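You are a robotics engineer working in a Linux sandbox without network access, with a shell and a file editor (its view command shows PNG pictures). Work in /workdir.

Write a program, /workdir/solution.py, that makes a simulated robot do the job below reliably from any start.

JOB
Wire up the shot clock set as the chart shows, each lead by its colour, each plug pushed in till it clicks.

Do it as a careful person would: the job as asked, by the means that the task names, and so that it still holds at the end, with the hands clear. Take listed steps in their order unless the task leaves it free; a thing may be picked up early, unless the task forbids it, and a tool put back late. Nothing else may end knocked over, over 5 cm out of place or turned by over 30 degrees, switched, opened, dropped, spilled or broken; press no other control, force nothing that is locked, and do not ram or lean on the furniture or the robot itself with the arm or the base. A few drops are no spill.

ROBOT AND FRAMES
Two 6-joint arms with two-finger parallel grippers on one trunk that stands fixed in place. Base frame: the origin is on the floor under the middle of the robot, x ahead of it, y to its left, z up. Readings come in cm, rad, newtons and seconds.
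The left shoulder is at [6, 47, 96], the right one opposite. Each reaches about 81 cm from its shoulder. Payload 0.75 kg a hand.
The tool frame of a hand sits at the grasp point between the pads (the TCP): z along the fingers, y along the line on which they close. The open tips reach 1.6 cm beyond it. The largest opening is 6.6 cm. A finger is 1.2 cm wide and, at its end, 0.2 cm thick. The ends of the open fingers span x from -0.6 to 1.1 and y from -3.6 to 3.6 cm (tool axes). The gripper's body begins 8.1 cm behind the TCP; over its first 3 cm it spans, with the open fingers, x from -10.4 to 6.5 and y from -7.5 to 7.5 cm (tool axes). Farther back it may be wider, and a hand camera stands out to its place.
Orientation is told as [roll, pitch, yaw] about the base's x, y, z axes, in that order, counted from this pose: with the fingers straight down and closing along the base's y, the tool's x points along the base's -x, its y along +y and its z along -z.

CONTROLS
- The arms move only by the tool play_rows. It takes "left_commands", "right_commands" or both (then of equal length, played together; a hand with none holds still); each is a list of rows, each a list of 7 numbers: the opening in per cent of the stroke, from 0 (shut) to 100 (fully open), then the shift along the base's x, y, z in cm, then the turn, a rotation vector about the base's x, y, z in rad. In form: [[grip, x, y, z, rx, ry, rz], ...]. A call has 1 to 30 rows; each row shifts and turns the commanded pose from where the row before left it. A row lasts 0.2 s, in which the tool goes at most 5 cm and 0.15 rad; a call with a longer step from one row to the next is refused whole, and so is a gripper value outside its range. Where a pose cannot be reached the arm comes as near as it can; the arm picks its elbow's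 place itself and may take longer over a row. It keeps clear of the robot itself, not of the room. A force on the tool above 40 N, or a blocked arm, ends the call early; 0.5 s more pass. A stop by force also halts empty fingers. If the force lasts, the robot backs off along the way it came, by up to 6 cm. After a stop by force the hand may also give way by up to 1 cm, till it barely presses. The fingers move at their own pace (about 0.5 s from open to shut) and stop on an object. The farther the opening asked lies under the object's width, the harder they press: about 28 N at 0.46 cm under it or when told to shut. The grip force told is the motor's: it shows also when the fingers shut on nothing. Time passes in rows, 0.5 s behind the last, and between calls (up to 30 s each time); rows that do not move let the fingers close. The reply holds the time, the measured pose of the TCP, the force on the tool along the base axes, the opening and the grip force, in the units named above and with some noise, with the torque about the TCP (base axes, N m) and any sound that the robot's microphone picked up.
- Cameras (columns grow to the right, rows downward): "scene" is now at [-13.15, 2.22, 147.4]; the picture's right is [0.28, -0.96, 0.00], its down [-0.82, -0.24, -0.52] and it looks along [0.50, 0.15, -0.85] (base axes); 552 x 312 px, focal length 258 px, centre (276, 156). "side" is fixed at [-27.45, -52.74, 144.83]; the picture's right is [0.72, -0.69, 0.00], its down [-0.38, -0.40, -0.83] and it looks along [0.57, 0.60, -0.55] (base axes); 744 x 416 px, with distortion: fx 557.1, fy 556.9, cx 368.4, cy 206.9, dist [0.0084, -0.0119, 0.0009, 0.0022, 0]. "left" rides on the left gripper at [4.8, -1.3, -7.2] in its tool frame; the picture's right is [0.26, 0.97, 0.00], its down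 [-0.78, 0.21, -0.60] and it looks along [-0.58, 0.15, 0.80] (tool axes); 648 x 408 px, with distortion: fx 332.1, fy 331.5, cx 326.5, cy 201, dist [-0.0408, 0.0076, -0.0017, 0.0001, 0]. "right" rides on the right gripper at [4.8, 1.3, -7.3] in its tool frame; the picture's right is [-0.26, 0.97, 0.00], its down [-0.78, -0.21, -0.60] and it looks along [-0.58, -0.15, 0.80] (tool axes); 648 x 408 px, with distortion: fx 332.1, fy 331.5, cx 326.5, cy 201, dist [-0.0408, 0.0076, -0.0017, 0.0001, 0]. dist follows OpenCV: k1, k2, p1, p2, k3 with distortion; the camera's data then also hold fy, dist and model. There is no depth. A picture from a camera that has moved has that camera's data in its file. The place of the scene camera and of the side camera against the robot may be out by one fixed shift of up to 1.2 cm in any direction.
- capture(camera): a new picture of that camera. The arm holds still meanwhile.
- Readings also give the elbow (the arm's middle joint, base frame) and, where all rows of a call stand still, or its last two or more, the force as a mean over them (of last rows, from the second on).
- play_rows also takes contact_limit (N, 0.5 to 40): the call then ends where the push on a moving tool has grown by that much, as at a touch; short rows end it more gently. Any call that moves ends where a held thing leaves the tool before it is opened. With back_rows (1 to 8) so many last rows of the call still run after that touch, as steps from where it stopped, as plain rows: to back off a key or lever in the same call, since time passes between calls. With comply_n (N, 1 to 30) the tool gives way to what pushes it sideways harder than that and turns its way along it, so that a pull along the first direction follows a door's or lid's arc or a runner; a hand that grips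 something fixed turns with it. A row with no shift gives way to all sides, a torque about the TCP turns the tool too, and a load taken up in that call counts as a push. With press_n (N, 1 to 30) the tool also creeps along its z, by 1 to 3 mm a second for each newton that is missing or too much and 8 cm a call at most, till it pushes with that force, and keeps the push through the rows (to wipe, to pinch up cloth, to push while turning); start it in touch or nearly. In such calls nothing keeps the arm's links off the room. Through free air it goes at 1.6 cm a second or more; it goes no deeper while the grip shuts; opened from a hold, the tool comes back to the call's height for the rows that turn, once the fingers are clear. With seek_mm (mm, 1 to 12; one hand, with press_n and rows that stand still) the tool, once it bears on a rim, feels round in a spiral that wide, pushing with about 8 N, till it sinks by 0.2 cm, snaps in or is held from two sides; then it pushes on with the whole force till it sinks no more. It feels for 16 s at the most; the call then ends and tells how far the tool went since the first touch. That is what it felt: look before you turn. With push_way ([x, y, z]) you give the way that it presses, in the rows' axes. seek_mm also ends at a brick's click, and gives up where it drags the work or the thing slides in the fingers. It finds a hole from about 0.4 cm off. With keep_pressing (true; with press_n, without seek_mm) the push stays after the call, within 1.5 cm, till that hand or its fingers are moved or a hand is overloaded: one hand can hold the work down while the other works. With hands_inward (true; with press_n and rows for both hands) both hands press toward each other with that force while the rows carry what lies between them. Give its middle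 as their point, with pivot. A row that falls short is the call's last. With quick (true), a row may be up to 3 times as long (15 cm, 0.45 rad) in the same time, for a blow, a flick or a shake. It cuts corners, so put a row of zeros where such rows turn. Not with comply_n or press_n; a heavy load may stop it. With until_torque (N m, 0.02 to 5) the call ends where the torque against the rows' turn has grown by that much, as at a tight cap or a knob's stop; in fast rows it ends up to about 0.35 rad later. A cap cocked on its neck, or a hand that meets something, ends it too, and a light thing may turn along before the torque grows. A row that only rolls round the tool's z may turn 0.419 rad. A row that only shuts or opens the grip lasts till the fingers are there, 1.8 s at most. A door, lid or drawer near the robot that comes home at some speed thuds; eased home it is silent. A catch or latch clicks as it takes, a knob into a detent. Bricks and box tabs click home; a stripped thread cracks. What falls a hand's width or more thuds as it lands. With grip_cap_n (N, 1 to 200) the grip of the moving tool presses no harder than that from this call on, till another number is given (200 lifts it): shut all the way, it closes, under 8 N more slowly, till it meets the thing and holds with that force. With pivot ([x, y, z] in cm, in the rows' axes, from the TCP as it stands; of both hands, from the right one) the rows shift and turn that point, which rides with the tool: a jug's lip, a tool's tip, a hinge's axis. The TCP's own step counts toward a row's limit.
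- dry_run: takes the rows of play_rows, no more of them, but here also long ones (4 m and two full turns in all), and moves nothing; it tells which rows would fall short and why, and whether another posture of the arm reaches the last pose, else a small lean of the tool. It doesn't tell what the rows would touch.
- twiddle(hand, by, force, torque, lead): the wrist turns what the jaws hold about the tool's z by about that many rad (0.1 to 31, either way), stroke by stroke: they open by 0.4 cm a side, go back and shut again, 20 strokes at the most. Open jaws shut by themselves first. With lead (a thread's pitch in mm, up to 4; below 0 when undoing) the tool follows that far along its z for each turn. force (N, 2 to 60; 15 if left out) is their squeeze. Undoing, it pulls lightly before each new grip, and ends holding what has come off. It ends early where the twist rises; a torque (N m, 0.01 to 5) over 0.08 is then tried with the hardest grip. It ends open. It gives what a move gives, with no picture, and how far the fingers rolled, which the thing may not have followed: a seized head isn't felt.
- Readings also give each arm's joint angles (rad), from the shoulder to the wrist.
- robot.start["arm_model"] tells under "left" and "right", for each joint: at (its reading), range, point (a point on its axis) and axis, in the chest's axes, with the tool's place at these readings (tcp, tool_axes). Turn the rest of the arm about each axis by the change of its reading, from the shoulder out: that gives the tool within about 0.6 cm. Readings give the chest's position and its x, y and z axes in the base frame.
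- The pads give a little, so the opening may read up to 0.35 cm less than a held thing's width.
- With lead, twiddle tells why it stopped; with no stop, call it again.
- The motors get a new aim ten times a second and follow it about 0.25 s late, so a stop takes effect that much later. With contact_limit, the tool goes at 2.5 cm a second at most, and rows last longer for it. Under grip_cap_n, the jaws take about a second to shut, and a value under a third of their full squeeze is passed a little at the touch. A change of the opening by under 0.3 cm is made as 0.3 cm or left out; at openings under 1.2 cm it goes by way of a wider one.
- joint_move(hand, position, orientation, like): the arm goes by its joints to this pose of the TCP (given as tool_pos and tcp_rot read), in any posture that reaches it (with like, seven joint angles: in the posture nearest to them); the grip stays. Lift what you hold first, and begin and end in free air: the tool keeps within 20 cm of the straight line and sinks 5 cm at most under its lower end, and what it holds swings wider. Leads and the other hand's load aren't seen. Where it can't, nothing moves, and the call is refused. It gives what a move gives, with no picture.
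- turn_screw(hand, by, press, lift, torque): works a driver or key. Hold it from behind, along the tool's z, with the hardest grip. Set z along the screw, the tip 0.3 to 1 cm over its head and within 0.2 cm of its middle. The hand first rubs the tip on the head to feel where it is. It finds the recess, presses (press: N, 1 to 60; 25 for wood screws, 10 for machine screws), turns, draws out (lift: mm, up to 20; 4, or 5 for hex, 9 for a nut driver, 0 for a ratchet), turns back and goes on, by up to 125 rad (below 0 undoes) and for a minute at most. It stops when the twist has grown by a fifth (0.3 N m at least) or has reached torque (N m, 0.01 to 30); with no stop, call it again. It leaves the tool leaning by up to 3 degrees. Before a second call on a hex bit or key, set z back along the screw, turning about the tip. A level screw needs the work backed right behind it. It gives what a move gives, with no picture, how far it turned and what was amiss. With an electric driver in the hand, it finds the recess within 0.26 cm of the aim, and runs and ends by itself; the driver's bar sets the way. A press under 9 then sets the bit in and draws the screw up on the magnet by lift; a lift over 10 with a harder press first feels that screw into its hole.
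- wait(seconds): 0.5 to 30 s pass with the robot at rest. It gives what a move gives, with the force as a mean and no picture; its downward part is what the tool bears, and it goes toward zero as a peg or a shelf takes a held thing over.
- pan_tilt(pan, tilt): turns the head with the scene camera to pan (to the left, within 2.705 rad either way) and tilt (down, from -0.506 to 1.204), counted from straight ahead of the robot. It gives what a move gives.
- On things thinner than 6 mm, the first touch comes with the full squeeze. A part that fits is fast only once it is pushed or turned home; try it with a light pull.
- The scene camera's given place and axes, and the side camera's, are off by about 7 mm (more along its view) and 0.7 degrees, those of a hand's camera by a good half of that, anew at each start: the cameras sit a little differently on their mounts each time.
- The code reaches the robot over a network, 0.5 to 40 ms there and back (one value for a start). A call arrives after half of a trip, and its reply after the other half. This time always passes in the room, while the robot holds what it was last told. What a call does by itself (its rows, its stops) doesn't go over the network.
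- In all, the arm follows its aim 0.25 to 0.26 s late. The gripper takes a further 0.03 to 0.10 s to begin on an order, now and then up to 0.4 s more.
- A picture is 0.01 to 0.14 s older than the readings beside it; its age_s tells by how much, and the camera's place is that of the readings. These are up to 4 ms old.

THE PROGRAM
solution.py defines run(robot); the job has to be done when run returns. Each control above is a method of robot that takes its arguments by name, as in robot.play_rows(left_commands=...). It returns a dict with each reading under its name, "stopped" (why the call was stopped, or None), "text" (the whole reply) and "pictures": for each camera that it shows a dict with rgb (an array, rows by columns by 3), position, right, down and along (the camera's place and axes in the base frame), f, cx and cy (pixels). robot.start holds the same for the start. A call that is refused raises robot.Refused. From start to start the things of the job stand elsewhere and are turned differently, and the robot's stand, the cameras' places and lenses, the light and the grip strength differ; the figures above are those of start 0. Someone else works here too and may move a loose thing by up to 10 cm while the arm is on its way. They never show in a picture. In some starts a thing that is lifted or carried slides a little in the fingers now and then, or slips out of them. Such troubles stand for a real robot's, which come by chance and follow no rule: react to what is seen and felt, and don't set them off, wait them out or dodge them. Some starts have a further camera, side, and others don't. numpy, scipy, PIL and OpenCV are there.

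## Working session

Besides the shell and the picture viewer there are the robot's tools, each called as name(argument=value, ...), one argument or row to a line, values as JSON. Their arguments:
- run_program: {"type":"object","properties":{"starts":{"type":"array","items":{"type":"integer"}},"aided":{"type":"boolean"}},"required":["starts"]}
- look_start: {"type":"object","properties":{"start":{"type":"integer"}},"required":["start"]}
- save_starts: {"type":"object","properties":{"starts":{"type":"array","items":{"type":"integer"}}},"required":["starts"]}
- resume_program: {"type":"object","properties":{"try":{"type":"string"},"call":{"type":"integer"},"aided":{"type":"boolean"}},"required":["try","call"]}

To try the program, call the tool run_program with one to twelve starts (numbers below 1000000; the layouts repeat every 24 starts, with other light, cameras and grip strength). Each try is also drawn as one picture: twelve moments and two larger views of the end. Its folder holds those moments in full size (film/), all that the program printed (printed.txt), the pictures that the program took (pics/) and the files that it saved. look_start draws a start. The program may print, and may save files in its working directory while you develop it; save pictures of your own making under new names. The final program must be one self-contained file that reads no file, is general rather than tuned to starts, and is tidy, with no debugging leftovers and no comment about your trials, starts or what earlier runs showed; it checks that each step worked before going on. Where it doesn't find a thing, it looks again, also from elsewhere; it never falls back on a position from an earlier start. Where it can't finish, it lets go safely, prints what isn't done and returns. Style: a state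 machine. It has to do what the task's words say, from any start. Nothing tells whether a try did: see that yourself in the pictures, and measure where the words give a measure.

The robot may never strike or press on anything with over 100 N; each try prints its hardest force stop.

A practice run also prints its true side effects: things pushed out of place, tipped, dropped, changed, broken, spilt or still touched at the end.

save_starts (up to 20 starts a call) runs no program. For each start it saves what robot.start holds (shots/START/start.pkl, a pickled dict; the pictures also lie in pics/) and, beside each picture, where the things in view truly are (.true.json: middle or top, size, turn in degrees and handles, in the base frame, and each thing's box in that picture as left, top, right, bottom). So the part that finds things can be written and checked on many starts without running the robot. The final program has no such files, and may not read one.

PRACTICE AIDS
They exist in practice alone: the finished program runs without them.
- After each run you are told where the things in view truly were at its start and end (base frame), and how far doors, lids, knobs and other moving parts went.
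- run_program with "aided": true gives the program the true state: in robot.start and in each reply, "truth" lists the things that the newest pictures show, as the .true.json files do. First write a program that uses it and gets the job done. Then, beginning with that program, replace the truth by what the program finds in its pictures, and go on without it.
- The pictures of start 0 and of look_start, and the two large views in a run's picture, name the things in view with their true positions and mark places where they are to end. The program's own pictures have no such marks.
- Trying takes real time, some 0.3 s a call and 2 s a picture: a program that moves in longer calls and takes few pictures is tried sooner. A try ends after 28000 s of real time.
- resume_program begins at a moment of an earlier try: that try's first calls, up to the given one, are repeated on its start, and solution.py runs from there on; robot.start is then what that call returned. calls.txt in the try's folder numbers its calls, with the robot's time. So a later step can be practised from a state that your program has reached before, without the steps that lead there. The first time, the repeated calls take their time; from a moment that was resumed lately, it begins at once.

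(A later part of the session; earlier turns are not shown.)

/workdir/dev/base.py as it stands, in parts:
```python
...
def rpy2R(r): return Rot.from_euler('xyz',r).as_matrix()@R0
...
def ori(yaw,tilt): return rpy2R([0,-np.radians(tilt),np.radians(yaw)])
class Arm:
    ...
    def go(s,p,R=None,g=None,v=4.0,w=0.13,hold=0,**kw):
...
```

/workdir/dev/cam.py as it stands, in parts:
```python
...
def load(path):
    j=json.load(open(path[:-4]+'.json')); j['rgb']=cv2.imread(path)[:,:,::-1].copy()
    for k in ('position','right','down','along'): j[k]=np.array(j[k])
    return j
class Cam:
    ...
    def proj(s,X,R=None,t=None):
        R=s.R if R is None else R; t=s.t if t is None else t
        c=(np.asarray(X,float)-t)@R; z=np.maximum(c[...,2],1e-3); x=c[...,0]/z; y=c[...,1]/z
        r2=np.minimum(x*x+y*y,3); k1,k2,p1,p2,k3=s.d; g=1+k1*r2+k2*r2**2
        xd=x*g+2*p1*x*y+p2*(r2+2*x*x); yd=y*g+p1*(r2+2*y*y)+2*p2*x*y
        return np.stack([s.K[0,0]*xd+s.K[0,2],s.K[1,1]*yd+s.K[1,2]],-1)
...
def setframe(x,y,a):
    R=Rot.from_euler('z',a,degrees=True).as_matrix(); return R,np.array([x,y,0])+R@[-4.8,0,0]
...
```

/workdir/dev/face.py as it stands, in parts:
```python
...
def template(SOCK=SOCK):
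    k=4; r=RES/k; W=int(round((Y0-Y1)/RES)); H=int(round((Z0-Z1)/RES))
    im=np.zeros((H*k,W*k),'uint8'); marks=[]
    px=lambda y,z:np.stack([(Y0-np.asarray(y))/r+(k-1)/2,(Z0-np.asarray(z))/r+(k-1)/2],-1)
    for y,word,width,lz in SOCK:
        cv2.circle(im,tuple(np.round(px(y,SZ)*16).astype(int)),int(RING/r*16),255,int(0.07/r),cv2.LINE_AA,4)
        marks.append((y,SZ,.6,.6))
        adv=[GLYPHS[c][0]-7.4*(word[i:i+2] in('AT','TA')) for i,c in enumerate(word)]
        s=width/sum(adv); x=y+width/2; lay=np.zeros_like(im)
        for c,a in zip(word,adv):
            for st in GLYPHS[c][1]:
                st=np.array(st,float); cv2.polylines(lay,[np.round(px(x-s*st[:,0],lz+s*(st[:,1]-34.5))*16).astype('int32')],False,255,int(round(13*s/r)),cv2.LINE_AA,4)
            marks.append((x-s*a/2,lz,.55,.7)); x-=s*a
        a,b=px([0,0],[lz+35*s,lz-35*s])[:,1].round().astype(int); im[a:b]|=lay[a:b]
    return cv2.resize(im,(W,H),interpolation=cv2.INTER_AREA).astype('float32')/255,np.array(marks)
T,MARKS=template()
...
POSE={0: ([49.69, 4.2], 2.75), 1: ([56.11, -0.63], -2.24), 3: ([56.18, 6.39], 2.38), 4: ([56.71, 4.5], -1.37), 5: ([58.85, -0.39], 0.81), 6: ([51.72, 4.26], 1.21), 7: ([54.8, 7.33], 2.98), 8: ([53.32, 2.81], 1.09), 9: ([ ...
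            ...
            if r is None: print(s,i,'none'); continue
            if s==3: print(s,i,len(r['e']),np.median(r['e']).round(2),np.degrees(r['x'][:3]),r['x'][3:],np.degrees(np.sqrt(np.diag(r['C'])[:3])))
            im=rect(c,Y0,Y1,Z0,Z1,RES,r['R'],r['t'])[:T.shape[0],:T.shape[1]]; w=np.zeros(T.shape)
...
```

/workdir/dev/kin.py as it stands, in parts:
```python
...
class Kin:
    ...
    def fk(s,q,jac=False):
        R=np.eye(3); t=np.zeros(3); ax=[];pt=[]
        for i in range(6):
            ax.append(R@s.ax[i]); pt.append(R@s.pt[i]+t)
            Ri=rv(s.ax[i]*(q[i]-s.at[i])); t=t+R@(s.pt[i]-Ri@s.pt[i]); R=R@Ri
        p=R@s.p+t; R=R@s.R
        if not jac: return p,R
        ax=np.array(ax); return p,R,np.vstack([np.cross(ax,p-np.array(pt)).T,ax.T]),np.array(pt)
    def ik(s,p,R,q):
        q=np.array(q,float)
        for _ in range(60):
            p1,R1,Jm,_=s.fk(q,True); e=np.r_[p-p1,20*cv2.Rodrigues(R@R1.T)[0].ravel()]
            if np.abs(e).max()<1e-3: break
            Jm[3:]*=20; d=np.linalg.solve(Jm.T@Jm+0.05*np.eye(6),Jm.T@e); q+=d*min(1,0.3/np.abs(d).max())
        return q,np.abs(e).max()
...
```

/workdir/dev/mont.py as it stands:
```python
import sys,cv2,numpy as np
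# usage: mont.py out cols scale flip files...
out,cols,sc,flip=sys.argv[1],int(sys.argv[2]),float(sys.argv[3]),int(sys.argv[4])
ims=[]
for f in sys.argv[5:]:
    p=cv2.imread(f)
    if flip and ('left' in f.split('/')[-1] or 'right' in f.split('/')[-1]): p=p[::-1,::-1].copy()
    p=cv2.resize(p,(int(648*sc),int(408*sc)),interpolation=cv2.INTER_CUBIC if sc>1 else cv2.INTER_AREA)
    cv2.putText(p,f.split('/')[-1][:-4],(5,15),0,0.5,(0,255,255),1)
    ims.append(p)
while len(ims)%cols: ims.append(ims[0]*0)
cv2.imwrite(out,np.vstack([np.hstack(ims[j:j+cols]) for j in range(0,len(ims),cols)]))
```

```bash
cd /workdir; python3 - <<'E'
import re
s=open('dev/face.py').read()
s=re.sub(r"SOCK=\[.*\]\n","SOCK=[(33,'INPUT',3.89,75.815),(21.5,'HORN',3.93,75.815),(12.5,'INPUT',3.89,75.815),(2.5,'ARROW',3.89,75.815),(-3.5,'DATA',3.72,75.825),(-9.5,'CLOCK',3.915,75.815),(-15.5,'SWITCH',3.88,75.81),(-30,'INPUT',3.89,75.815)]\n",s,1)
s=s.replace("x=y+width/2;","x=y+.02+width/2;").replace("if s==3: print","if 0: print")
open('dev/face.py','w').write(s)
E
python3 dev/face.py; python3 dev/ba.py | head -6
cat > dev/km.py <<'E'
import sys; sys.path.insert(0,'/workdir/dev')
from face import *
from kin import Kin,J
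np.set_printoptions(precision=2,suppress=True,linewidth=170)
views,x=pickle.load(open('dev/ba.pkl','rb'))
for s in (1,3,7,10,16):
  D=pickle.load(open(f'runs/004_start{s}/log.pkl','rb')); RS,tS=setframe(*POSE[s][0],POSE[s][1])
  for side in ('left','right'):
    K=Kin(D['start'],side); V=[v for v in views if v[0]==s and D['log'][v[1]]['side']==side]
    Js=[]
    for v in V:
        l=D['log'][v[1]]; p,R,Jm,_=K.fk(np.array(l['q'])[J],True); Js.append(Jm)
    def model(name,p,l,Jm):
        # returns rotation vector and shift at the tcp, base axes
        R=l['R']
        if name=='world': return p[:3]*.05,p[3:6]
        if name=='tool': return R@p[:3]*.05,R@p[3:6]
        if name=='world+tool': return p[:3]*.05+R@p[6:9]*.05,p[3:6]+R@p[9:12]*.5
        if name=='joint': d=Jm@p[:6]*.04; return d[3:]+R@p[6:9]*.007,d[:3]+R@p[9:12]*.3
        if name=='joint+': d=Jm@p[:6]*.04; return d[3:]+R@p[6:9]*.05+p[12:15]*.05,d[:3]+R@p[9:12]*.3+p[15:18]*.5
    for name,n in (('world',6),('tool',6),('world+tool',12),('joint',12),('joint+',18)):
        def f(p):
            out=[]
            for v,Jm in zip(V,Js):
                _,i,c,R,t,piv,ID,U,_=v; w,d=model(name,p,D['log'][i],Jm); dR=cv2.Rodrigues(RS.T@w)[0]
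                out.append((c.proj(np.c_[0*ID,MARKS[ID,:2]],dR@R,piv+dR@(t-piv)+RS.T@d)-U).ravel())
            return np.r_[np.concatenate(out),p*3]
        r=least_squares(f,np.zeros(n),loss='soft_l1'); print(s,side,name,'rms px',np.sqrt(np.mean(r.fun[:-n]**2)).round(2),r.x if name in('joint','world+tool') else '')
E
python3 dev/km.py
```

```text
1 23 none
1 30 none
3 11 none
3 13 none
3 26 none
10 30 none
10 31 none
16 6 none
152
0.04415949310768873
[ 33.     21.481  12.475   2.481  -3.51   -9.506 -15.502 -30.   ]
[3.857 3.854 3.849 3.856 3.849 3.852 3.844 3.846]
[-0.003  0.    -0.003  0.001  0.005  0.012  0.001 -0.002]
[75.795 75.793 75.807 75.797 75.806 75.8   75.799 75.802]
1 left world rms px 3.19 
1 left tool rms px 4.29 
1 left world+tool rms px 2.41 [ 1.67 -0.05 -1.46  0.31 -1.56  0.14  0.47 -0.25 -0.84  2.2   1.99 -0.8 ]
1 left joint rms px 1.67 [ 0.48  0.09 -0.06 -1.11  0.3  -0.3  -0.07 -1.99  0.04  2.18 -0.17 -0.08]
1 left joint+ rms px 1.41 
1 right world rms px 2.02 
1 right tool rms px 1.63 
1 right world+tool rms px 1.17 [ 0.82 -0.14 -0.91  0.22  0.06  0.02  0.47  0.   -1.77  0.04 -0.07  0.39]
1 right joint rms px 1.16 [-0.14 -0.08  0.22  0.42 -0.23 -1.17  0.72 -1.38 -0.04 -1.22  0.57  0.17]
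1 right joint+ rms px 1.02 
3 left world rms px 3.41 
3 left tool rms px 4.47 
3 left world+tool rms px 3.13 [ 2.18 -1.57 -1.72 -1.18 -0.19  1.27  0.03  0.44 -0.77 -1.22  0.09  3.52]
3 left joint rms px 1.14 [ 0.41  0.31 -0.01 -1.59  0.84 -0.34 -1.99 -2.98  0.04 -1.83 -1.03 -0.58]
3 left joint+ rms px 0.87 
3 right world rms px 1.83 
3 right tool rms px 1.67 
3 right world+tool rms px 1.66 [ 0.26 -0.46 -0.09  0.17 -0.47 -0.3   0.34  0.05  0.62  0.75  1.98  0.02]
3 right joint rms px 1.62 [ 0.    0.16 -0.02 -0.01 -0.01  1.    0.15 -3.44  0.05  0.69  1.81  0.25]
3 right joint+ rms px 1.37 
7 left world rms px 3.1 
7 left tool rms px 3.11 
7 left world+tool rms px 1.97 [-1.79  0.27  1.32  0.08  2.02  1.1  -1.31  0.22  1.82  0.09 -2.7   2.41]
7 left joint rms px 0.42 [-0.28  0.13 -0.16  0.59  0.42 -0.58 -0.02  0.2   0.05 -1.26  0.19  0.35]
7 left joint+ rms px 0.32 
7 right world rms px 2.32 
7 right tool rms px 3.28 
7 right world+tool rms px 1.82 [-1.8  -0.63  0.83  0.02  1.09 -0.02 -0.97  0.21  0.66 -0.6  -1.52  0.21]
7 right joint rms px 1.34 [ 0.2   0.12 -0.11 -0.94  0.25 -0.25  0.15  0.25 -0.03 -0.86  1.03  0.84]
7 right joint+ rms px 1.23 
10 left world rms px 2.97 
10 left tool rms px 2.62 
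10 left world+tool rms px 1.53 [ 1.26 -0.33 -2.24 -0.   -2.03 -1.24  0.68  0.04 -2.98 -1.52  2.76 -1.49]
10 left joint rms px 0.59 [ 0.27 -0.05  0.13 -0.55 -0.88  1.03 -0.38  1.57 -0.06 -0.3   0.92  1.59]
10 left joint+ rms px 0.37 
10 right world rms px 1.13 
10 right tool rms px 0.53 
10 right world+tool rms px 0.48 [ 0.14  0.26  0.04  0.05  0.26 -0.23  0.01 -0.17 -0.98 -0.05 -1.74  0.07]
10 right joint rms px 0.45 [ 0.04  0.05 -0.07  0.03  0.02 -1.18 -0.7   0.16 -0.06  0.12 -2.37  0.89]
10 right joint+ rms px 0.38 
16 left world rms px 5.58 
16 left tool rms px 5.66 
16 left world+tool rms px 2.1 [ 2.5  -0.43 -2.38  0.24 -2.14 -0.88  1.15 -0.46 -3.16  0.87  1.69 -1.86]
16 left joint rms px 0.45 [ 0.45  0.33 -0.17 -1.16 -0.44  1.22 -1.21 -0.   -0.06  1.11 -1.02 -0.82]
16 left joint+ rms px 0.36 
16 right world rms px 1.63 
16 right tool rms px 1.23 
16 right world+tool rms px 0.74 [-0.53 -0.09  0.46  0.04  0.75 -0.27 -0.36 -0.19  0.94  0.65 -1.22 -0.99]
16 right joint rms px 0.65 [ 0.09 -0.03 -0.01 -0.24 -0.12  0.6  -0.07 -1.    0.05  1.67 -0.33 -0.43]
16 right joint+ rms px 0.63 <stdin>:3: DeprecationWarning: 'count' is passed as positional argument
```

```bash
cd /workdir; cat > dev/fr.py <<'E'
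import sys; sys.path.insert(0,'/workdir/dev')
from kin import *
np.set_printoptions(precision=2,suppress=True,linewidth=170)
for s in (3,10):
  D=pickle.load(open(f'runs/004_start{s}/log.pkl','rb'))
  for side in ('left','right'):
    K=Kin(D['start'],side); prev=None
    for l in [l for l in D['log'] if l['side']==side][:9]:
        q=np.array(l['q'])[J]; p,R=K.fk(q)
        qm,_=K.ik(l['p'],l['R'],q); qc,_=K.ik(l['cp'],l['cR'],q)
        print(s,side[0],np.degrees(q).round(),'fkerr',p-l['p'],'cmd-meas',np.degrees(qc-qm),'move',None if prev is None else np.degrees(q-prev).round()); prev=q
E
python3 dev/fr.py
```

```text
3 l [ 18.  -0. 127.  -4.  43.  17.] fkerr [-0.01  0.   -0.01] cmd-meas [-0.62  0.63 -0.09  0.46 -0.2  -0.92] move None
3 l [ 20.   8. 139. -51.  15.  75.] fkerr [0.01 0.06 0.01] cmd-meas [-0.43  0.9  -0.06 -0.05 -0.87 -1.08] move [  3.   8.  12. -47. -28.  58.]
3 l [ 17.  16. 137. -98.  10. 115.] fkerr [0.02 0.07 0.  ] cmd-meas [-0.69  0.95 -1.2  -0.38 -0.78 -0.87] move [ -3.   8.  -3. -47.  -5.  40.]
3 l [ 16.  19. 132. -84.   9.  99.] fkerr [ 0.01 -0.02 -0.01] cmd-meas [-0.38  0.94 -1.51  2.7  -0.33 -2.59] move [ -2.   3.  -5.  13.  -1. -16.]
3 l [ 35.   9. 116.  -9.  48.  45.] fkerr [0.05 0.   0.02] cmd-meas [-0.28  0.06 -0.82  0.96  0.39 -0.81] move [ 20.  -9. -16.  75.  39. -54.]
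3 l [ 41.  18. 124. -43.  29.  87.] fkerr [-0.    0.02 -0.02] cmd-meas [ 0.06  0.51 -0.24  0.35 -0.3  -0.59] move [  6.   8.   8. -34. -19.  41.]
3 l [ 36.  23. 124. -63.  21.  96.] fkerr [-0.    0.02 -0.  ] cmd-meas [-0.06  0.45 -1.03  0.3  -0.33 -0.66] move [ -5.   5.   0. -20.  -8.  10.]
3 l [ 34.  25. 119. -59.  20.  89.] fkerr [-0.03  0.07 -0.05] cmd-meas [-0.11  0.58 -1.56  2.18  0.03 -1.98] move [-2.  2. -4.  4. -0. -7.]
3 l [ 44.  17. 104.  -9.  51.  42.] fkerr [ 0.    0.   -0.02] cmd-meas [-0.17  0.56 -1.9   0.96  1.17 -0.76] move [ 10.  -8. -15.  51.  31. -47.]
3 r [59. 52. 42. -9. 80. 56.] fkerr [ 0.01  0.05 -0.03] cmd-meas [-0.05  0.69 -1.52  0.62  0.71 -0.32] move None
3 r [ 61.  52.  63. -26.  56.  69.] fkerr [0.04 0.01 0.01] cmd-meas [-0.01 -1.82 -0.27  0.52 -0.19 -0.58] move [  3.  -0.  21. -17. -25.  13.]
3 r [ 59.  56.  58. -32.  55.  73.] fkerr [ 0.03 -0.   -0.07] cmd-meas [ 0.05  0.5  -1.99  0.62  0.39 -0.59] move [-2.  4. -6. -6. -1.  4.]
3 r [ 58.  63.  43. -30.  60.  68.] fkerr [-0.01  0.03 -0.02] cmd-meas [-0.04  0.21 -1.63  1.16  0.47 -0.76] move [ -1.   7. -14.   2.   5.  -5.]
3 r [ 56.  42.  65. -10.  70.  64.] fkerr [-0.01  0.04  0.04] cmd-meas [-0.19 -1.5  -0.6   1.16  0.82 -0.44] move [ -3. -21.  21.  19.  10.  -4.]
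3 r [ 59.  43.  77. -29.  53.  81.] fkerr [ 0.    0.   -0.01] cmd-meas [ 0.12  0.08 -0.31  0.53 -0.3  -0.49] move [  3.   1.  12. -19. -17.  17.]
3 r [ 56.  46.  77. -36.  45.  77.] fkerr [-0.04  0.03 -0.06] cmd-meas [-0.02  0.2  -0.83  0.65 -0.74 -0.83] move [-3.  3.  0. -7. -8. -3.]
3 r [ 54.  49.  72. -34.  46.  73.] fkerr [0.01 0.03 0.03] cmd-meas [-0.04  0.13 -1.02  1.15 -0.12 -0.95] move [-2.  3. -5.  2.  1. -4.]
3 r [ 50.  30.  84. -10.  60.  53.] fkerr [0.01 0.06 0.04] cmd-meas [-0.09 -1.45 -0.13  1.2   0.4  -0.76] move [ -3. -18.  12.  25.  14. -20.]
10 l [ 21.  12. 110.  -5.  48.  26.] fkerr [-0.01  0.01 -0.03] cmd-meas [-0.15  0.61 -0.1  -0.24 -0.09  0.38] move None
10 l [ 24.  18. 122. -29.  18.  47.] fkerr [0.   0.01 0.  ] cmd-meas [ 0.23  0.94 -0.22 -0.8   0.03  0.55] move [  3.   6.  12. -24. -30.  21.]
10 l [ 23.  26. 118. -51.  13.  70.] fkerr [ 0.02  0.01 -0.03] cmd-meas [-0.03  0.54 -1.02  0.7   0.25 -1.14] move [ -1.   8.  -4. -22.  -4.  22.]
10 l [ 21.  28. 113. -43.  14.  58.] fkerr [ 0.02 -0.01 -0.02] cmd-meas [-0.02  0.77 -1.37  1.54  0.6  -1.15] move [ -2.   2.  -5.   9.   1. -12.]
10 l [38. 23. 95. -9. 55. 47.] fkerr [ 0.02  0.01 -0.02] cmd-meas [-0.3   0.31 -0.81  0.81  0.46 -0.17] move [ 17.  -6. -18.  34.  41. -11.]
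10 l [ 39.  25. 109. -30.  27.  58.] fkerr [ 0.02 -0.03  0.01] cmd-meas [ 0.09  0.71 -0.04  0.18 -0.25 -0.47] move [  1.   3.  14. -22. -28.  12.]
10 l [ 38.  32. 105. -44.  25.  73.] fkerr [0.04 0.07 0.02] cmd-meas [-0.15  0.77 -1.48  0.56  0.11 -0.59] move [ -1.   7.  -5. -13.  -2.  15.]
10 l [ 36.  35.  99. -40.  26.  67.] fkerr [0.02 0.05 0.02] cmd-meas [-0.02  0.71 -1.44  0.98  0.47 -0.75] move [-2.  3. -5.  4.  1. -6.]
10 l [43. 29. 85. -8. 59. 44.] fkerr [ 0.03  0.03 -0.06] cmd-meas [ 0.12  0.68 -1.31  0.67  0.46 -0.33] move [  8.  -6. -15.  32.  34. -23.]
10 r [53. 49. 48. -9. 79. 65.] fkerr [ 0.01  0.06 -0.  ] cmd-meas [-0.33  1.1  -1.83  0.22  0.52 -0.07] move None
10 r [ 56.  49.  63. -26.  59.  78.] fkerr [ 0.01  0.04 -0.02] cmd-meas [ 0.12  1.11 -0.77 -0.12  0.29 -0.02] move [  3.   1.  15. -17. -20.  13.]
10 r [ 54.  52.  63. -32.  51.  73.] fkerr [ 0.03  0.02 -0.02] cmd-meas [-0.02  1.01 -1.2  -0.04  0.15 -0.43] move [-3.  3.  0. -5. -8. -5.]
10 r [ 52.  56.  56. -30.  53.  69.] fkerr [ 0.05 -0.03 -0.07] cmd-meas [ 0.07  1.3  -2.33  0.34  1.03 -0.36] move [-2.  4. -7.  2.  2. -4.]
10 r [48. 36. 73. -9. 66. 59.] fkerr [ 0.02  0.03 -0.02] cmd-meas [-0.11 -0.85  0.18  0.31  0.2  -0.23] move [ -3. -20.  17.  21.  13. -10.]
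10 r [ 51.  37.  86. -28.  44.  70.] fkerr [0.02 0.04 0.04] cmd-meas [ 0.39  1.16 -0.3  -0.86  0.06  1.06] move [  3.   1.  13. -19. -22.  11.]
10 r [ 49.  43.  83. -36.  41.  76.] fkerr [ 0.06 -0.04 -0.03] cmd-meas [ 0.35  1.21 -1.5  -0.88  0.52  1.05] move [-2.  6. -3. -8. -3.  5.]
10 r [ 47.  45.  78. -34.  41.  72.] fkerr [-0.    0.03 -0.03] cmd-meas [ 0.43  1.1  -1.54 -0.17  0.97  0.43] move [-2.  3. -5.  1.  1. -4.]
10 r [ 45.  29.  85. -10.  61.  57.] fkerr [ 0.04 -0.01 -0.01] cmd-meas [ 0.   -0.67 -0.83  0.44  0.48 -0.12] move [ -2. -16.   8.  25.  19. -14.]
```

```bash
cd /workdir; cat > dev/fing.py <<'E'
import sys; sys.path.insert(0,'/workdir/dev')
from cam import *
from base import rpy2R
np.set_printoptions(precision=3,suppress=True,linewidth=170)
out=[]
for side in ('left','right'):
    acc=0; mounts=[]
    for i in range(40):
        s=pickle.load(open(f'shots/{i}/start.pkl','rb')); c=Cam(s['pictures'][side])
        R=rpy2R(s[side+'_tcp_rot']); p=np.array(s[side+'_tool_pos'])
        c.t=R.T@(c.t-p); c.R=R.T@c.R; mounts.append(np.r_[c.t,Rot.from_matrix(c.R).as_rotvec(),c.K[0,0],c.K[0,2],c.K[1,2],c.d[0]])
    m=np.array(mounts); print(m.mean(0),m.std(0))
    for i in (0,3,12):
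        s=pickle.load(open(f'shots/{i}/start.pkl','rb')); c=Cam(s['pictures'][side])
        c.t=m.mean(0)[:3]; c.R=Rot.from_rotvec(m.mean(0)[3:6]).as_matrix()
        im=(255*(c.rgb[:,:,::-1]/255.)**.6).astype('uint8')
        for y in (-3.3,3.3):
            for z in (1.6,0,-2):
                for x in (-.6,.6): cv2.circle(im,tuple(c.proj([x,y,z]).round().astype(int)),2,(0,0,255),-1)
        out.append(im[::-1,::-1])
cv2.imwrite('dev/a.png',np.vstack([np.hstack(out[:3]),np.hstack(out[3:])]))
E
python3 dev/fing.py
```

```text
[  4.856  -1.3    -7.228  -0.544  -0.419   1.264 332.1   326.5   201.     -0.041] [0.018 0.018 0.014 0.001 0.001 0.001 0.    0.    0.    0.   ]
[  4.74    1.22   -7.156  -0.449  -0.582   1.759 332.1   326.5   201.     -0.041] [0.014 0.018 0.013 0.001 0.001 0.001 0.    0.    0.    0.   ]
```

View /workdir/dev/a.png

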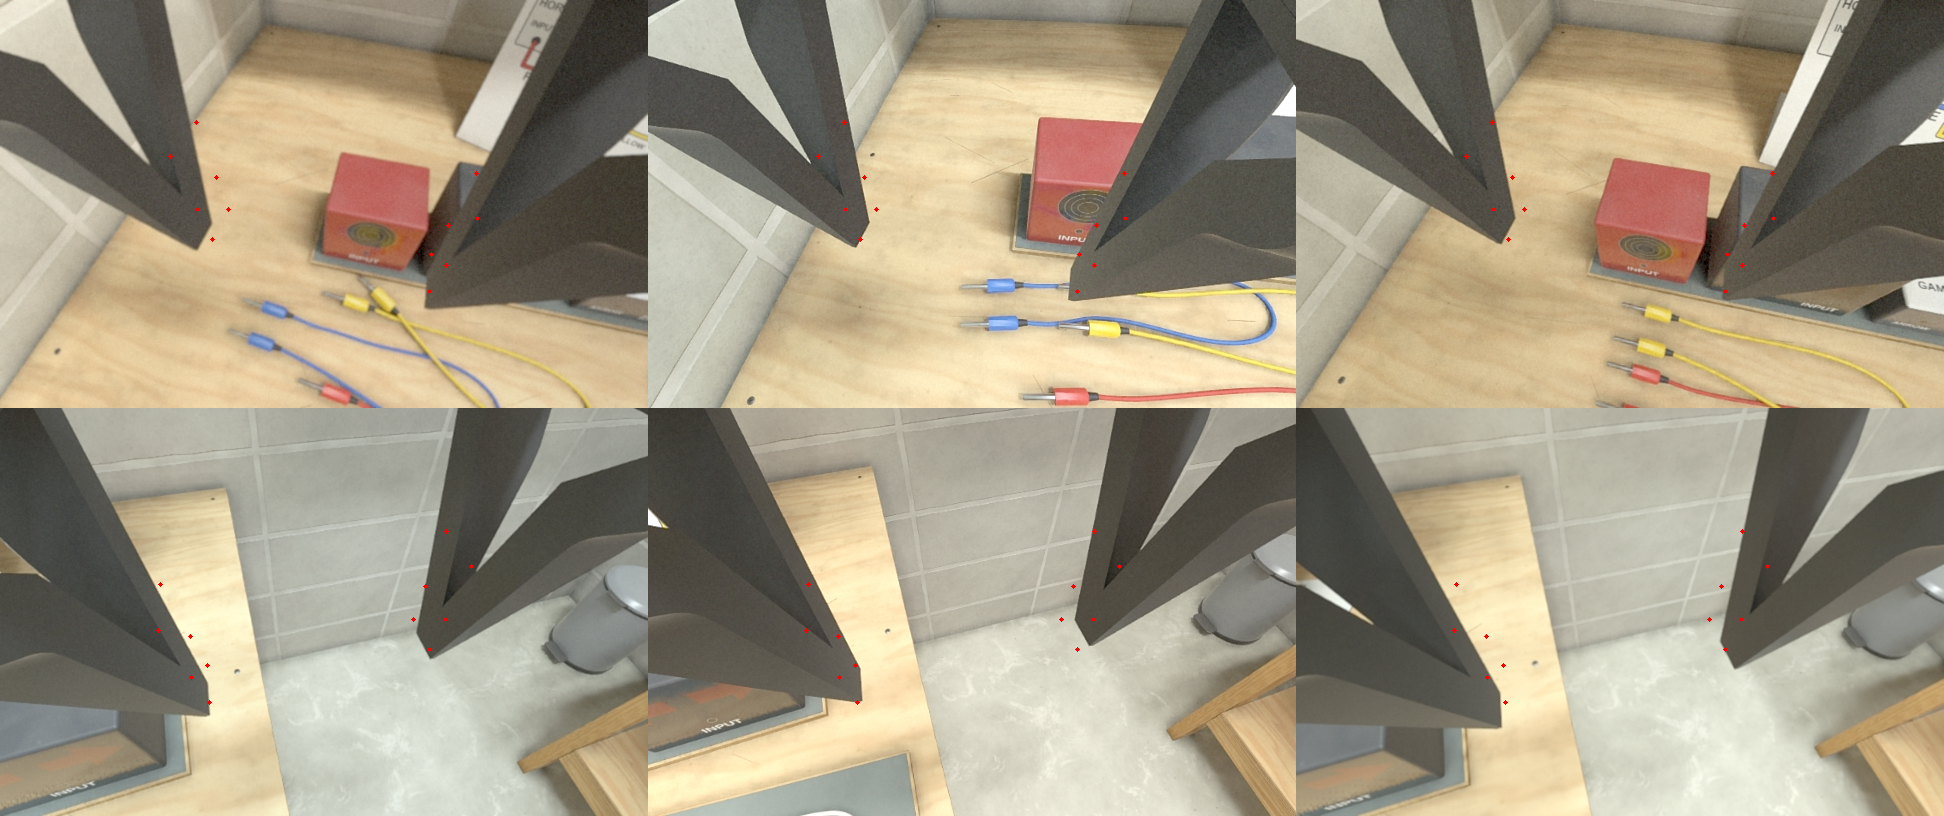

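```bash
cd /workdir; cat dev/base.py | sed "s/^        print('go'.*//" > solution.py; cat >> solution.py <<'E'
def oriR(yaw,tilt,roll): return Rot.from_euler('z',yaw,degrees=True).as_matrix()@Rot.from_euler('x',roll,degrees=True).as_matrix()@ori(0,tilt)
def run(robot):
    L=Arm(robot,'left'); Rr=Arm(robot,'right'); log=[]
    def cap(A,cam=None):
        d=robot.capture(camera=cam or A.side); log.append(dict(side=A.side,cam=cam or A.side,p=A.p,R=A.R,q=A.d[A.side+'_joint angles'],w=A.d[A.side+'_gripper_width'],pic=d['pictures'][cam or A.side],d=A.d))
    Rr.go([34,-40,100],ori(0,0))
    for A,p,R in ((L,[36,52,84],ori(0,-25)),(Rr,[36,-14,95],ori(60,-25))):
        A.go(np.array(p)*[1,1,0]+[0,0,95],R); A.go(p,R)
        for g in (100,70,45,22,0):
            A.go(p,R,g=g,hold=3); cap(A)
        A.go(np.array(p)*[1,1,0]+[0,0,95],R,g=100)
    if abs(robot.start['left_tool_pos'][0]-34.91)<.05:
        L.go([38,22,100],ori(0,0),g=40)
        Rr.go([36,-8,105],ori(90,50)); 
        for yaw in (0,-90):
            L.go([38,22,100],ori(yaw,0),g=40); cap(L,'right'); cap(L,'scene')
        L.go([33,35,95],ori(90,0)); L.go([33,35,85],ori(90,30))
        out=[]
        for y in (47,35,25):
          for tilt,roll,yaw in ((30,0,90),(30,15,90),(30,0,110),(15,0,90),(0,0,90),(30,0,0),(0,0,0)):
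            s=''
            for x in (20,22,23,24,25,26,27,28,30,32,34,36):
                R=oriR(yaw,tilt,roll); dr=Rot.from_matrix(R@L.cR.T).as_rotvec(); dp=np.array([x,y,74.6])-L.cp
                t=robot.dry_run(left_commands=[[40,0,0,0,*dr],[40,*dp,0,0,0]])['text']
                s+=' %d'%x if 'short' not in t else ' --'
                if 'short' in t: last=t
            out.append(f'{y} {tilt} {roll} {yaw}: {s}')
        open('dry.txt','w').write('\n'.join(out)+'\n'+t+'\n'+last)
    pickle.dump(dict(log=log,start={k:v for k,v in robot.start.items() if k!='pictures'}),open('log.pkl','wb'))
E
```

```text
(no output)
```

run_program(
  starts=[3,29,32,37],
  aided=true,
)

```text
start 3: the program ran to its end; ended at 41 s after 289 calls; force stops 0; side effects: none; picture: runs/005_start3/film.png
truly, at the start (base frame, cm): blue lead middle [44.8, 30.7, 73.3]; blue plug middle [39.7, 46.8, 73.8], turned 13.0 degrees; blue plug middle [43.8, 47.7, 73.7], turned 2.0 degrees; red lead middle [34.4, 22.5, 73.4]; red plug middle [30.3, 38.8, 73.7], turned 21.0 degrees; red plug middle [34.2, 39.6, 73.7], turned 24.0 degrees; yellow lead middle [44.3, 20.1, 73.4]; yellow plug middle [41.1, 36.7, 73.7], turned 35.0 degrees; yellow plug middle [45.4, 37.1, 73.7], turned 6.0 degrees; white lead middle [38.3, -26.7, 74.3]; white plug middle [42.3, -11.9, 74.8], turned -2.0 degrees; game horn middle [54.5, 39.3, 79.8], turned -88.0 degrees; shot clock middle [55.2, 23.4, 80.8], turned -88.0 degrees; possession arrow middle [57.1, -23.6, 79.8], turned -88.0 degrees; hand switch board middle [38.4, -23.8, 73.5], turned -92.0 degrees
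truly, at the end (base frame, cm): blue lead middle [44.8, 30.7, 73.3]; blue plug middle [39.7, 46.8, 73.8], turned 13.0 degrees; blue plug middle [43.8, 47.7, 73.7], turned 2.0 degrees; red lead middle [34.4, 22.5, 73.4]; red plug middle [30.3, 38.8, 73.7], turned 21.0 degrees; red plug middle [34.2, 39.6, 73.7], turned 24.0 degrees; yellow lead middle [44.3, 20.1, 73.4]; yellow plug middle [41.1, 36.7, 73.7], turned 35.0 degrees; yellow plug middle [45.4, 37.1, 73.7], turned 6.0 degrees; white lead middle [38.3, -26.7, 74.3]; white plug middle [42.3, -11.9, 74.8], turned -2.0 degrees; game horn middle [54.5, 39.3, 79.8], turned -88.0 degrees; shot clock middle [55.2, 23.4, 80.8], turned -88.0 degrees; hand switch middle [35.3, -11.7, 75.3], turned -92.0 degrees; game console middle [56.4, -0.1, 77.3], turned -88.0 degrees; hand switch board middle [38.4, -23.8, 73.5], turned -92.0 degrees

start 29: the program ran to its end; ended at 26 s after 27 calls; force stops 0; side effects: none; picture: runs/005_start29/film.png
truly, at the start (base frame, cm): blue lead middle [45.5, 25.8, 73.4]; blue plug middle [42.0, 42.3, 73.7], turned -174.0 degrees; blue plug middle [46.0, 42.9, 73.7], turned 179.0 degrees; red lead middle [32.2, 17.1, 73.4]; red plug middle [34.5, 33.6, 73.7], turned 1.0 degrees; red plug middle [38.5, 33.0, 73.7], turned 5.0 degrees; yellow lead middle [45.5, 15.7, 73.4]; yellow plug middle [45.0, 32.5, 73.7], turned 121.0 degrees; yellow plug middle [48.9, 32.3, 73.7], turned 174.0 degrees; white lead middle [40.4, -25.1, 74.3]; white plug middle [45.8, -10.8, 74.8], turned -7.0 degrees; hand switch middle [38.9, -9.9, 75.3], turned -97.0 degrees; game horn middle [58.1, 32.6, 79.8], turned -89.0 degrees; hand switch board middle [40.8, -22.3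, 73.5], turned -97.0 degrees; game console middle [58.9, -6.9, 77.3], turned -89.0 degrees; shot clock middle [58.3, 16.6, 80.8], turned -89.0 degrees
truly, at the end (base frame, cm): blue lead middle [45.5, 25.8, 73.4]; blue plug middle [42.0, 42.3, 73.7], turned -174.0 degrees; blue plug middle [46.0, 42.9, 73.7], turned 179.0 degrees; red lead middle [32.2, 17.1, 73.4]; red plug middle [34.5, 33.6, 73.7], turned 1.0 degrees; red plug middle [38.5, 33.0, 73.7], turned 5.0 degrees; yellow lead middle [45.5, 15.7, 73.4]; yellow plug middle [45.0, 32.5, 73.7], turned 121.0 degrees; yellow plug middle [48.9, 32.3, 73.7], turned 174.0 degrees; white lead middle [40.4, -25.1, 74.3]; white plug middle [45.8, -10.8, 74.8], turned -7.0 degrees; hand switch middle [38.9, -9.9, 75.3], turned -97.0 degrees; hand switch board middle [40.8, -22.3, 73.5], turned -97.0 degrees; game console middle [58.9, -6.9, 77.3], turned -89.0 degrees; possession arrow middle [58.9, -30.4, 79.8], turned -89.0 degrees; game horn middle [58.1, 32.6, 79.8], turned -89.0 degrees

start 32: the program ran to its end; ended at 27 s after 27 calls; force stops 0; side effects: none; picture: runs/005_start32/film.png
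truly, at the start (base frame, cm): blue lead middle [29.4, 11.0, 73.4]; blue plug middle [24.8, 27.3, 73.7], turned 171.0 degrees; blue plug middle [28.8, 28.0, 73.7], turned 26.0 degrees; red lead middle [31.7, 20.3, 73.7]; red plug middle [32.7, 37.1, 73.7], turned -43.0 degrees; red plug middle [36.8, 36.6, 73.7], turned 5.0 degrees; yellow lead middle [40.8, 15.6, 73.4]; yellow plug middle [40.1, 32.3, 73.7], turned 46.0 degrees; yellow plug middle [44.1, 32.3, 73.7], turned 30.0 degrees; white lead middle [36.3, -23.4, 74.3]; white plug middle [38.6, -8.3, 74.8], turned 5.0 degrees; hand switch middle [31.6, -8.8, 75.3], turned -85.0 degrees; game console middle [53.4, -3.6, 77.3], turned -89.0 degrees; hand switch board middle [36.1, -20.5, 73.5], turned -85.0 degrees; game horn middle [52.4, 35.8, 79.8], turned -89.0 degrees; shot clock set board middle [53.4, 2.9, 73.5], turned -89.0 degrees
truly, at the end (base frame, cm): blue lead middle [29.4, 11.0, 73.4]; blue plug middle [24.8, 27.3, 73.7], turned 171.0 degrees; blue plug middle [28.8, 28.0, 73.7], turned 26.0 degrees; red lead middle [31.7, 20.3, 73.7]; red plug middle [32.7, 37.1, 73.7], turned -43.0 degrees; red plug middle [36.8, 36.6, 73.7], turned 5.0 degrees; yellow lead middle [40.8, 15.6, 73.4]; yellow plug middle [40.1, 32.3, 73.7], turned 46.0 degrees; yellow plug middle [44.1, 32.3, 73.7], turned 30.0 degrees; white lead middle [36.3, -23.4, 74.3]; white plug middle [38.6, -8.3, 74.8], turned 5.0 degrees; hand switch middle [31.6, -8.8, 75.3], turned -85.0 degrees; hand switch board middle [36.1, -20.5, 73.5], turned -85.0 degrees; possession arrow middle [53.7, -27.1, 79.8], turned -89.0 degrees; game console middle [53.4, -3.6, 77.3], turned -89.0 degrees; game horn middle [52.4, 35.8, 79.8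], turned -89.0 degrees

start 37: the program ran to its end; ended at 26 s after 27 calls; force stops 0; side effects: none; picture: runs/005_start37/film.png
truly, at the start (base frame, cm): blue lead middle [28.0, 17.9, 73.3]; blue plug middle [24.4, 34.3, 73.7], turned 163.0 degrees; blue plug middle [28.4, 35.0, 73.7], turned 151.0 degrees; red lead middle [32.9, 14.9, 73.5]; red plug middle [32.9, 31.7, 73.7], turned -4.0 degrees; red plug middle [36.9, 31.5, 73.7], turned -4.0 degrees; yellow lead middle [39.1, 16.9, 73.4]; yellow plug middle [40.9, 33.7, 73.7], turned 169.0 degrees; yellow plug middle [44.8, 32.9, 73.7], turned 166.0 degrees; white lead middle [38.9, -22.5, 74.3]; white plug middle [40.7, -7.3, 74.8], turned 7.0 degrees; hand switch middle [33.7, -8.1, 75.3], turned -83.0 degrees; hand switch board middle [38.6, -19.6, 73.5], turned -83.0 degrees; game console middle [56.7, -4.8, 77.3], turned -89.0 degrees; game horn middle [55.5, 34.7, 79.8], turned -89.0 degrees; shot clock middle [55.9, 18.7, 80.8], turned -89.0 degrees
truly, at the end (base frame, cm): blue lead middle [28.0, 17.9, 73.3]; blue plug middle [24.4, 34.3, 73.7], turned 163.0 degrees; blue plug middle [28.4, 35.0, 73.7], turned 151.0 degrees; red lead middle [32.9, 14.9, 73.5]; red plug middle [32.9, 31.7, 73.7], turned -4.0 degrees; red plug middle [36.9, 31.5, 73.7], turned -4.0 degrees; yellow lead middle [39.1, 16.9, 73.4]; yellow plug middle [40.9, 33.7, 73.7], turned 169.0 degrees; yellow plug middle [44.8, 32.9, 73.7], turned 166.0 degrees; white lead middle [38.9, -22.5, 74.3]; white plug middle [40.7, -7.3, 74.8], turned 7.0 degrees; hand switch middle [33.7, -8.1, 75.3], turned -83.0 degrees; hand switch board middle [38.6, -19.6, 73.5], turned -83.0 degrees;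 game console middle [56.7, -4.8, 77.3], turned -89.0 degrees; possession arrow middle [57.1, -28.3, 79.8], turned -89.0 degrees; game horn middle [55.5, 34.7, 79.8], turned -89.0 degrees
```

```bash
cd /workdir; cat runs/005_start3/dry.txt; P=runs/005_start3/pics; ls $P/*png | tr '\n' ' '
```

```text
47 30 0 90:  -- -- -- -- 25 26 27 28 30 32 34 36
47 30 15 90:  -- -- -- 24 25 26 27 28 30 32 34 36
47 30 0 110:  -- -- -- 24 25 26 27 28 30 32 34 36
47 15 0 90:  -- -- -- -- 25 26 27 28 30 32 34 36
47 0 0 90:  -- -- -- -- -- 26 27 28 30 32 34 36
47 30 0 0:  -- -- -- -- -- -- -- -- -- -- -- --
47 0 0 0:  -- -- -- -- 25 26 27 28 30 32 34 36
35 30 0 90:  -- -- -- -- 25 26 27 28 30 32 34 36
35 30 15 90:  -- -- -- 24 25 26 27 28 30 32 34 36
35 30 0 110:  -- -- -- 24 25 26 27 28 30 32 34 36
35 15 0 90:  -- -- -- -- 25 26 27 28 30 32 34 36
35 0 0 90:  -- -- -- -- -- 26 27 28 30 32 34 36
35 30 0 0:  -- -- -- -- -- -- -- 28 30 32 34 36
35 0 0 0:  -- -- -- 24 25 26 27 28 30 32 34 36
25 30 0 90:  -- -- -- -- 25 26 27 28 30 32 34 36
25 30 15 90:  -- -- -- 24 25 26 27 28 30 32 34 36
25 30 0 110:  -- -- -- 24 25 26 27 28 30 32 34 36
25 15 0 90:  -- -- -- -- 25 26 27 28 30 32 34 36
25 0 0 90:  -- -- -- -- -- 26 27 28 30 32 34 36
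25 30 0 0:  -- -- -- -- -- -- -- 28 30 32 34 36
25 0 0 0:  -- -- -- -- 25 26 27 28 30 32 34 36
every row is in reach
left hand would fall short: row 2 (row 2: the arm would meet the robot's body; short by 0.4 cm and 0.0 rad; no clear posture reaches the last pose from here; it does with the tool turned by [-0.192, 0.192, 0.0] rad about the base axes)runs/005_start3/pics/000_left.png runs/005_start3/pics/000_right.png runs/005_start3/pics/000_scene.png runs/005_start3/pics/000_side.png runs/005_start3/pics/005_left.png runs/005_start3/pics/008_left.png runs/005_start3/pics/010_left.png runs/005_start3/pics/012_left.png runs/005_start3/pics/014_left.png runs/005_start3/pics/020_right.png runs/005_start3/pics/023_right.png runs/005_start3/pics/025_right.png runs/005_start3/pics/027_right.png runs/005_start3/pics/029_right.png runs/005_start3/pics/036_right.png runs/005_start3/pics/037_scene.png runs/005_start3/pics/039_right.png runs/005_start3/pics/040_scene.png 
```

```bash
cd /workdir; P=runs/005_start3/pics; python3 dev/mont.py dev/a.png 3 1 1 $P/005_left.png $P/010_left.png $P/012_left.png $P/020_right.png $P/025_right.png $P/029_right.png $P/036_right.png $P/039_right.png $P/040_scene.png
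```

```text
(no output)
```

View /workdir/dev/a.png

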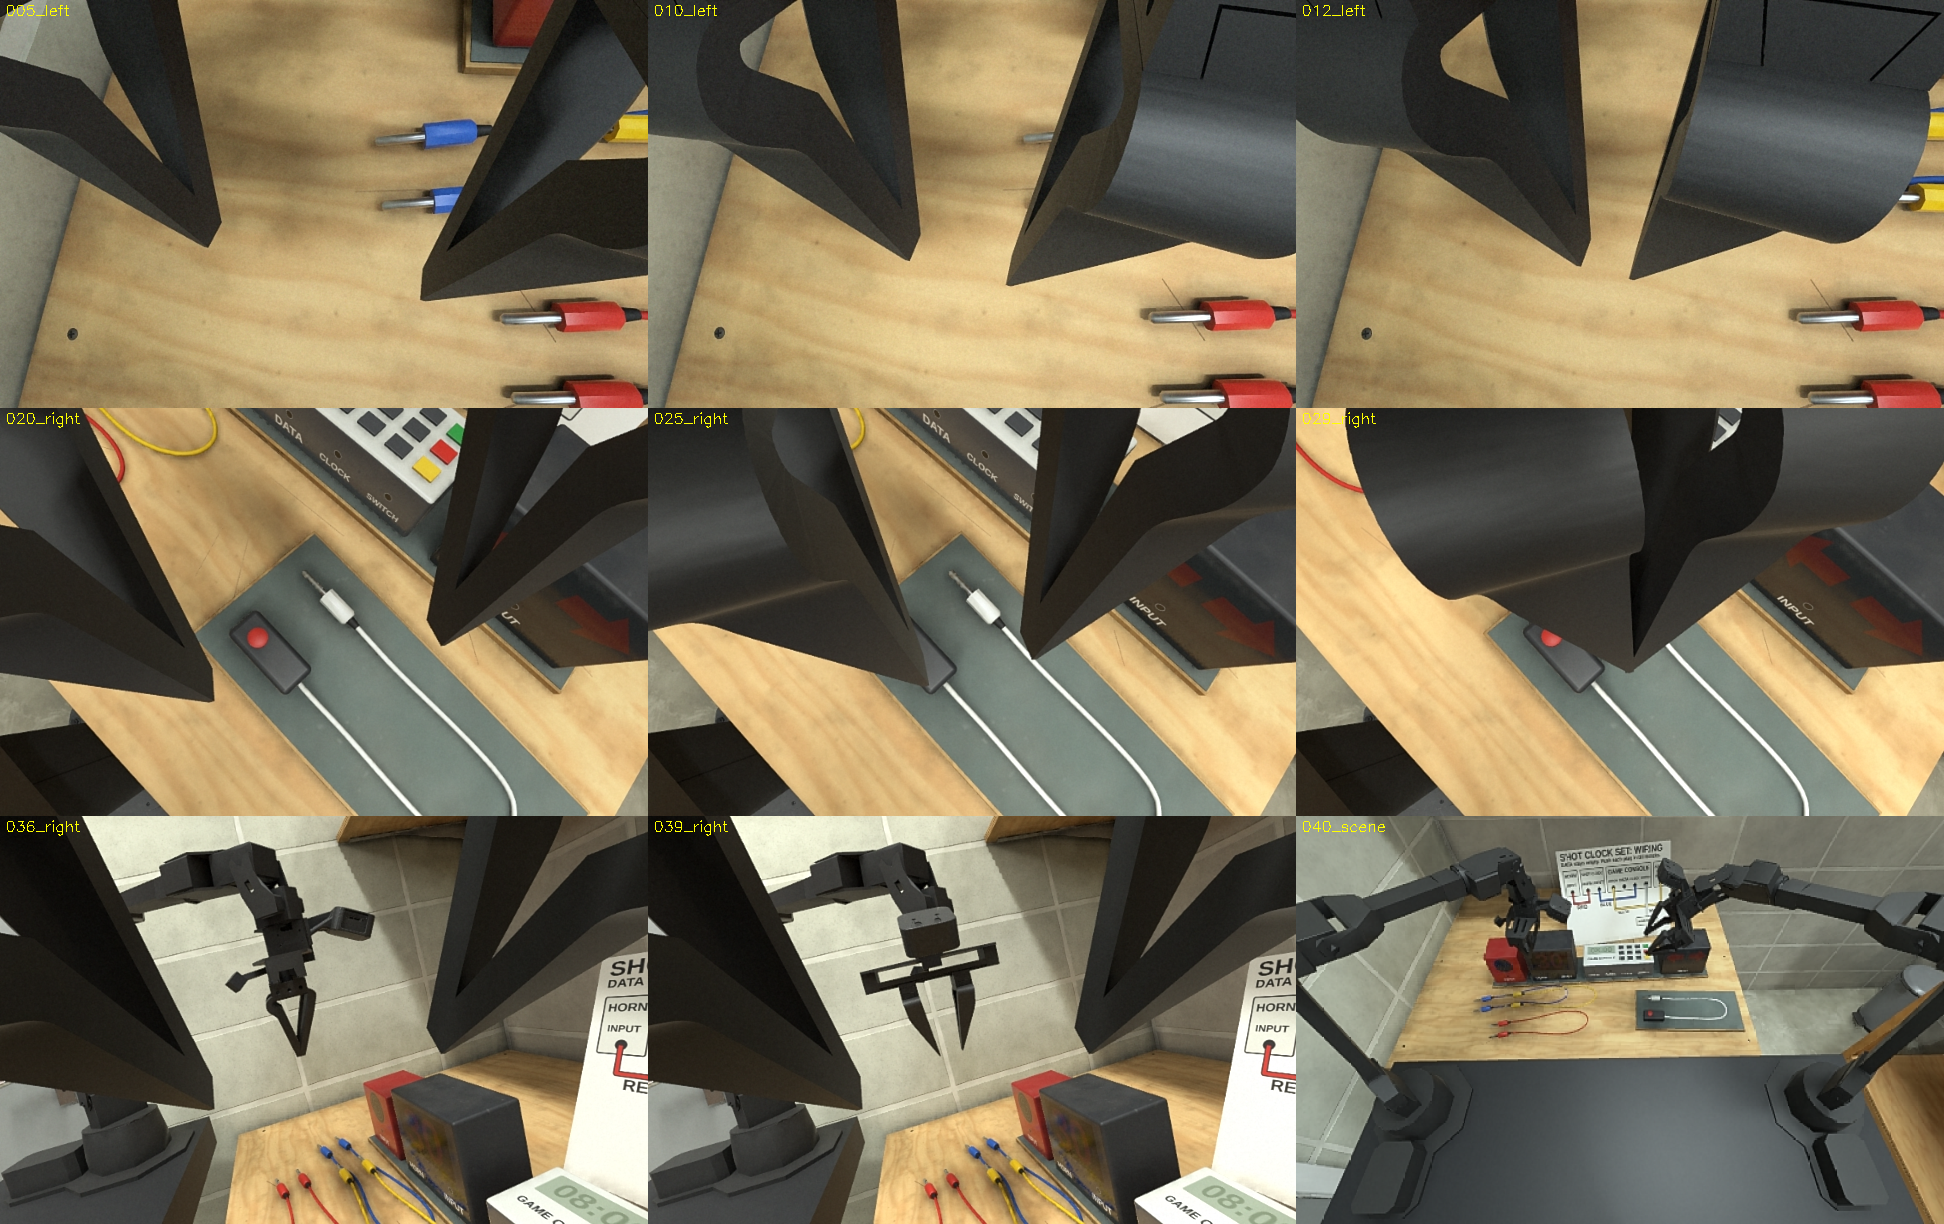

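```bash
cd /workdir; cat > dev/grip.py <<'E'
import sys; sys.path.insert(0,'/workdir/dev')
from cam import *
from kin import Kin,J
np.set_printoptions(precision=3,suppress=True,linewidth=170)
D=pickle.load(open('runs/005_start3/log.pkl','rb')); out=[]
for k,l in enumerate([l for l in D['log'] if l['side']=='left' and l['cam']=='right']):
    c=Cam(l['pic']); c.t=l['R'].T@(c.t-l['p']); c.R=l['R'].T@c.R
    A,Z=np.meshgrid(np.arange(-14,14,.04),np.arange(-24,4,.04))
    X=np.stack([A,0*A,Z],-1) if k==0 else np.stack([0*A,A,Z],-1)
    uv=c.proj(X).astype('float32'); im=cv2.remap(c.rgb,uv[...,0],uv[...,1],cv2.INTER_CUBIC)[:,:,::-1]
    im=(255*(im/255.)**.6).astype('uint8')
    for a in range(-14,14,2): cv2.line(im,(int((a+14)/.04),0),(int((a+14)/.04),700),(0,200,0) if a else (0,0,255),1)
    for a in range(-24,4,2): cv2.line(im,(0,int((a+24)/.04)),(700,int((a+24)/.04)),(0,200,0) if a else (0,0,255),1)
    out.append(im); print(c.t)
cv2.imwrite('dev/a.png',np.hstack(out))
E
python3 dev/grip.py
```

```text
[  2.749 -38.41   -5.668]
[-38.383  -3.125  -5.16 ]
```

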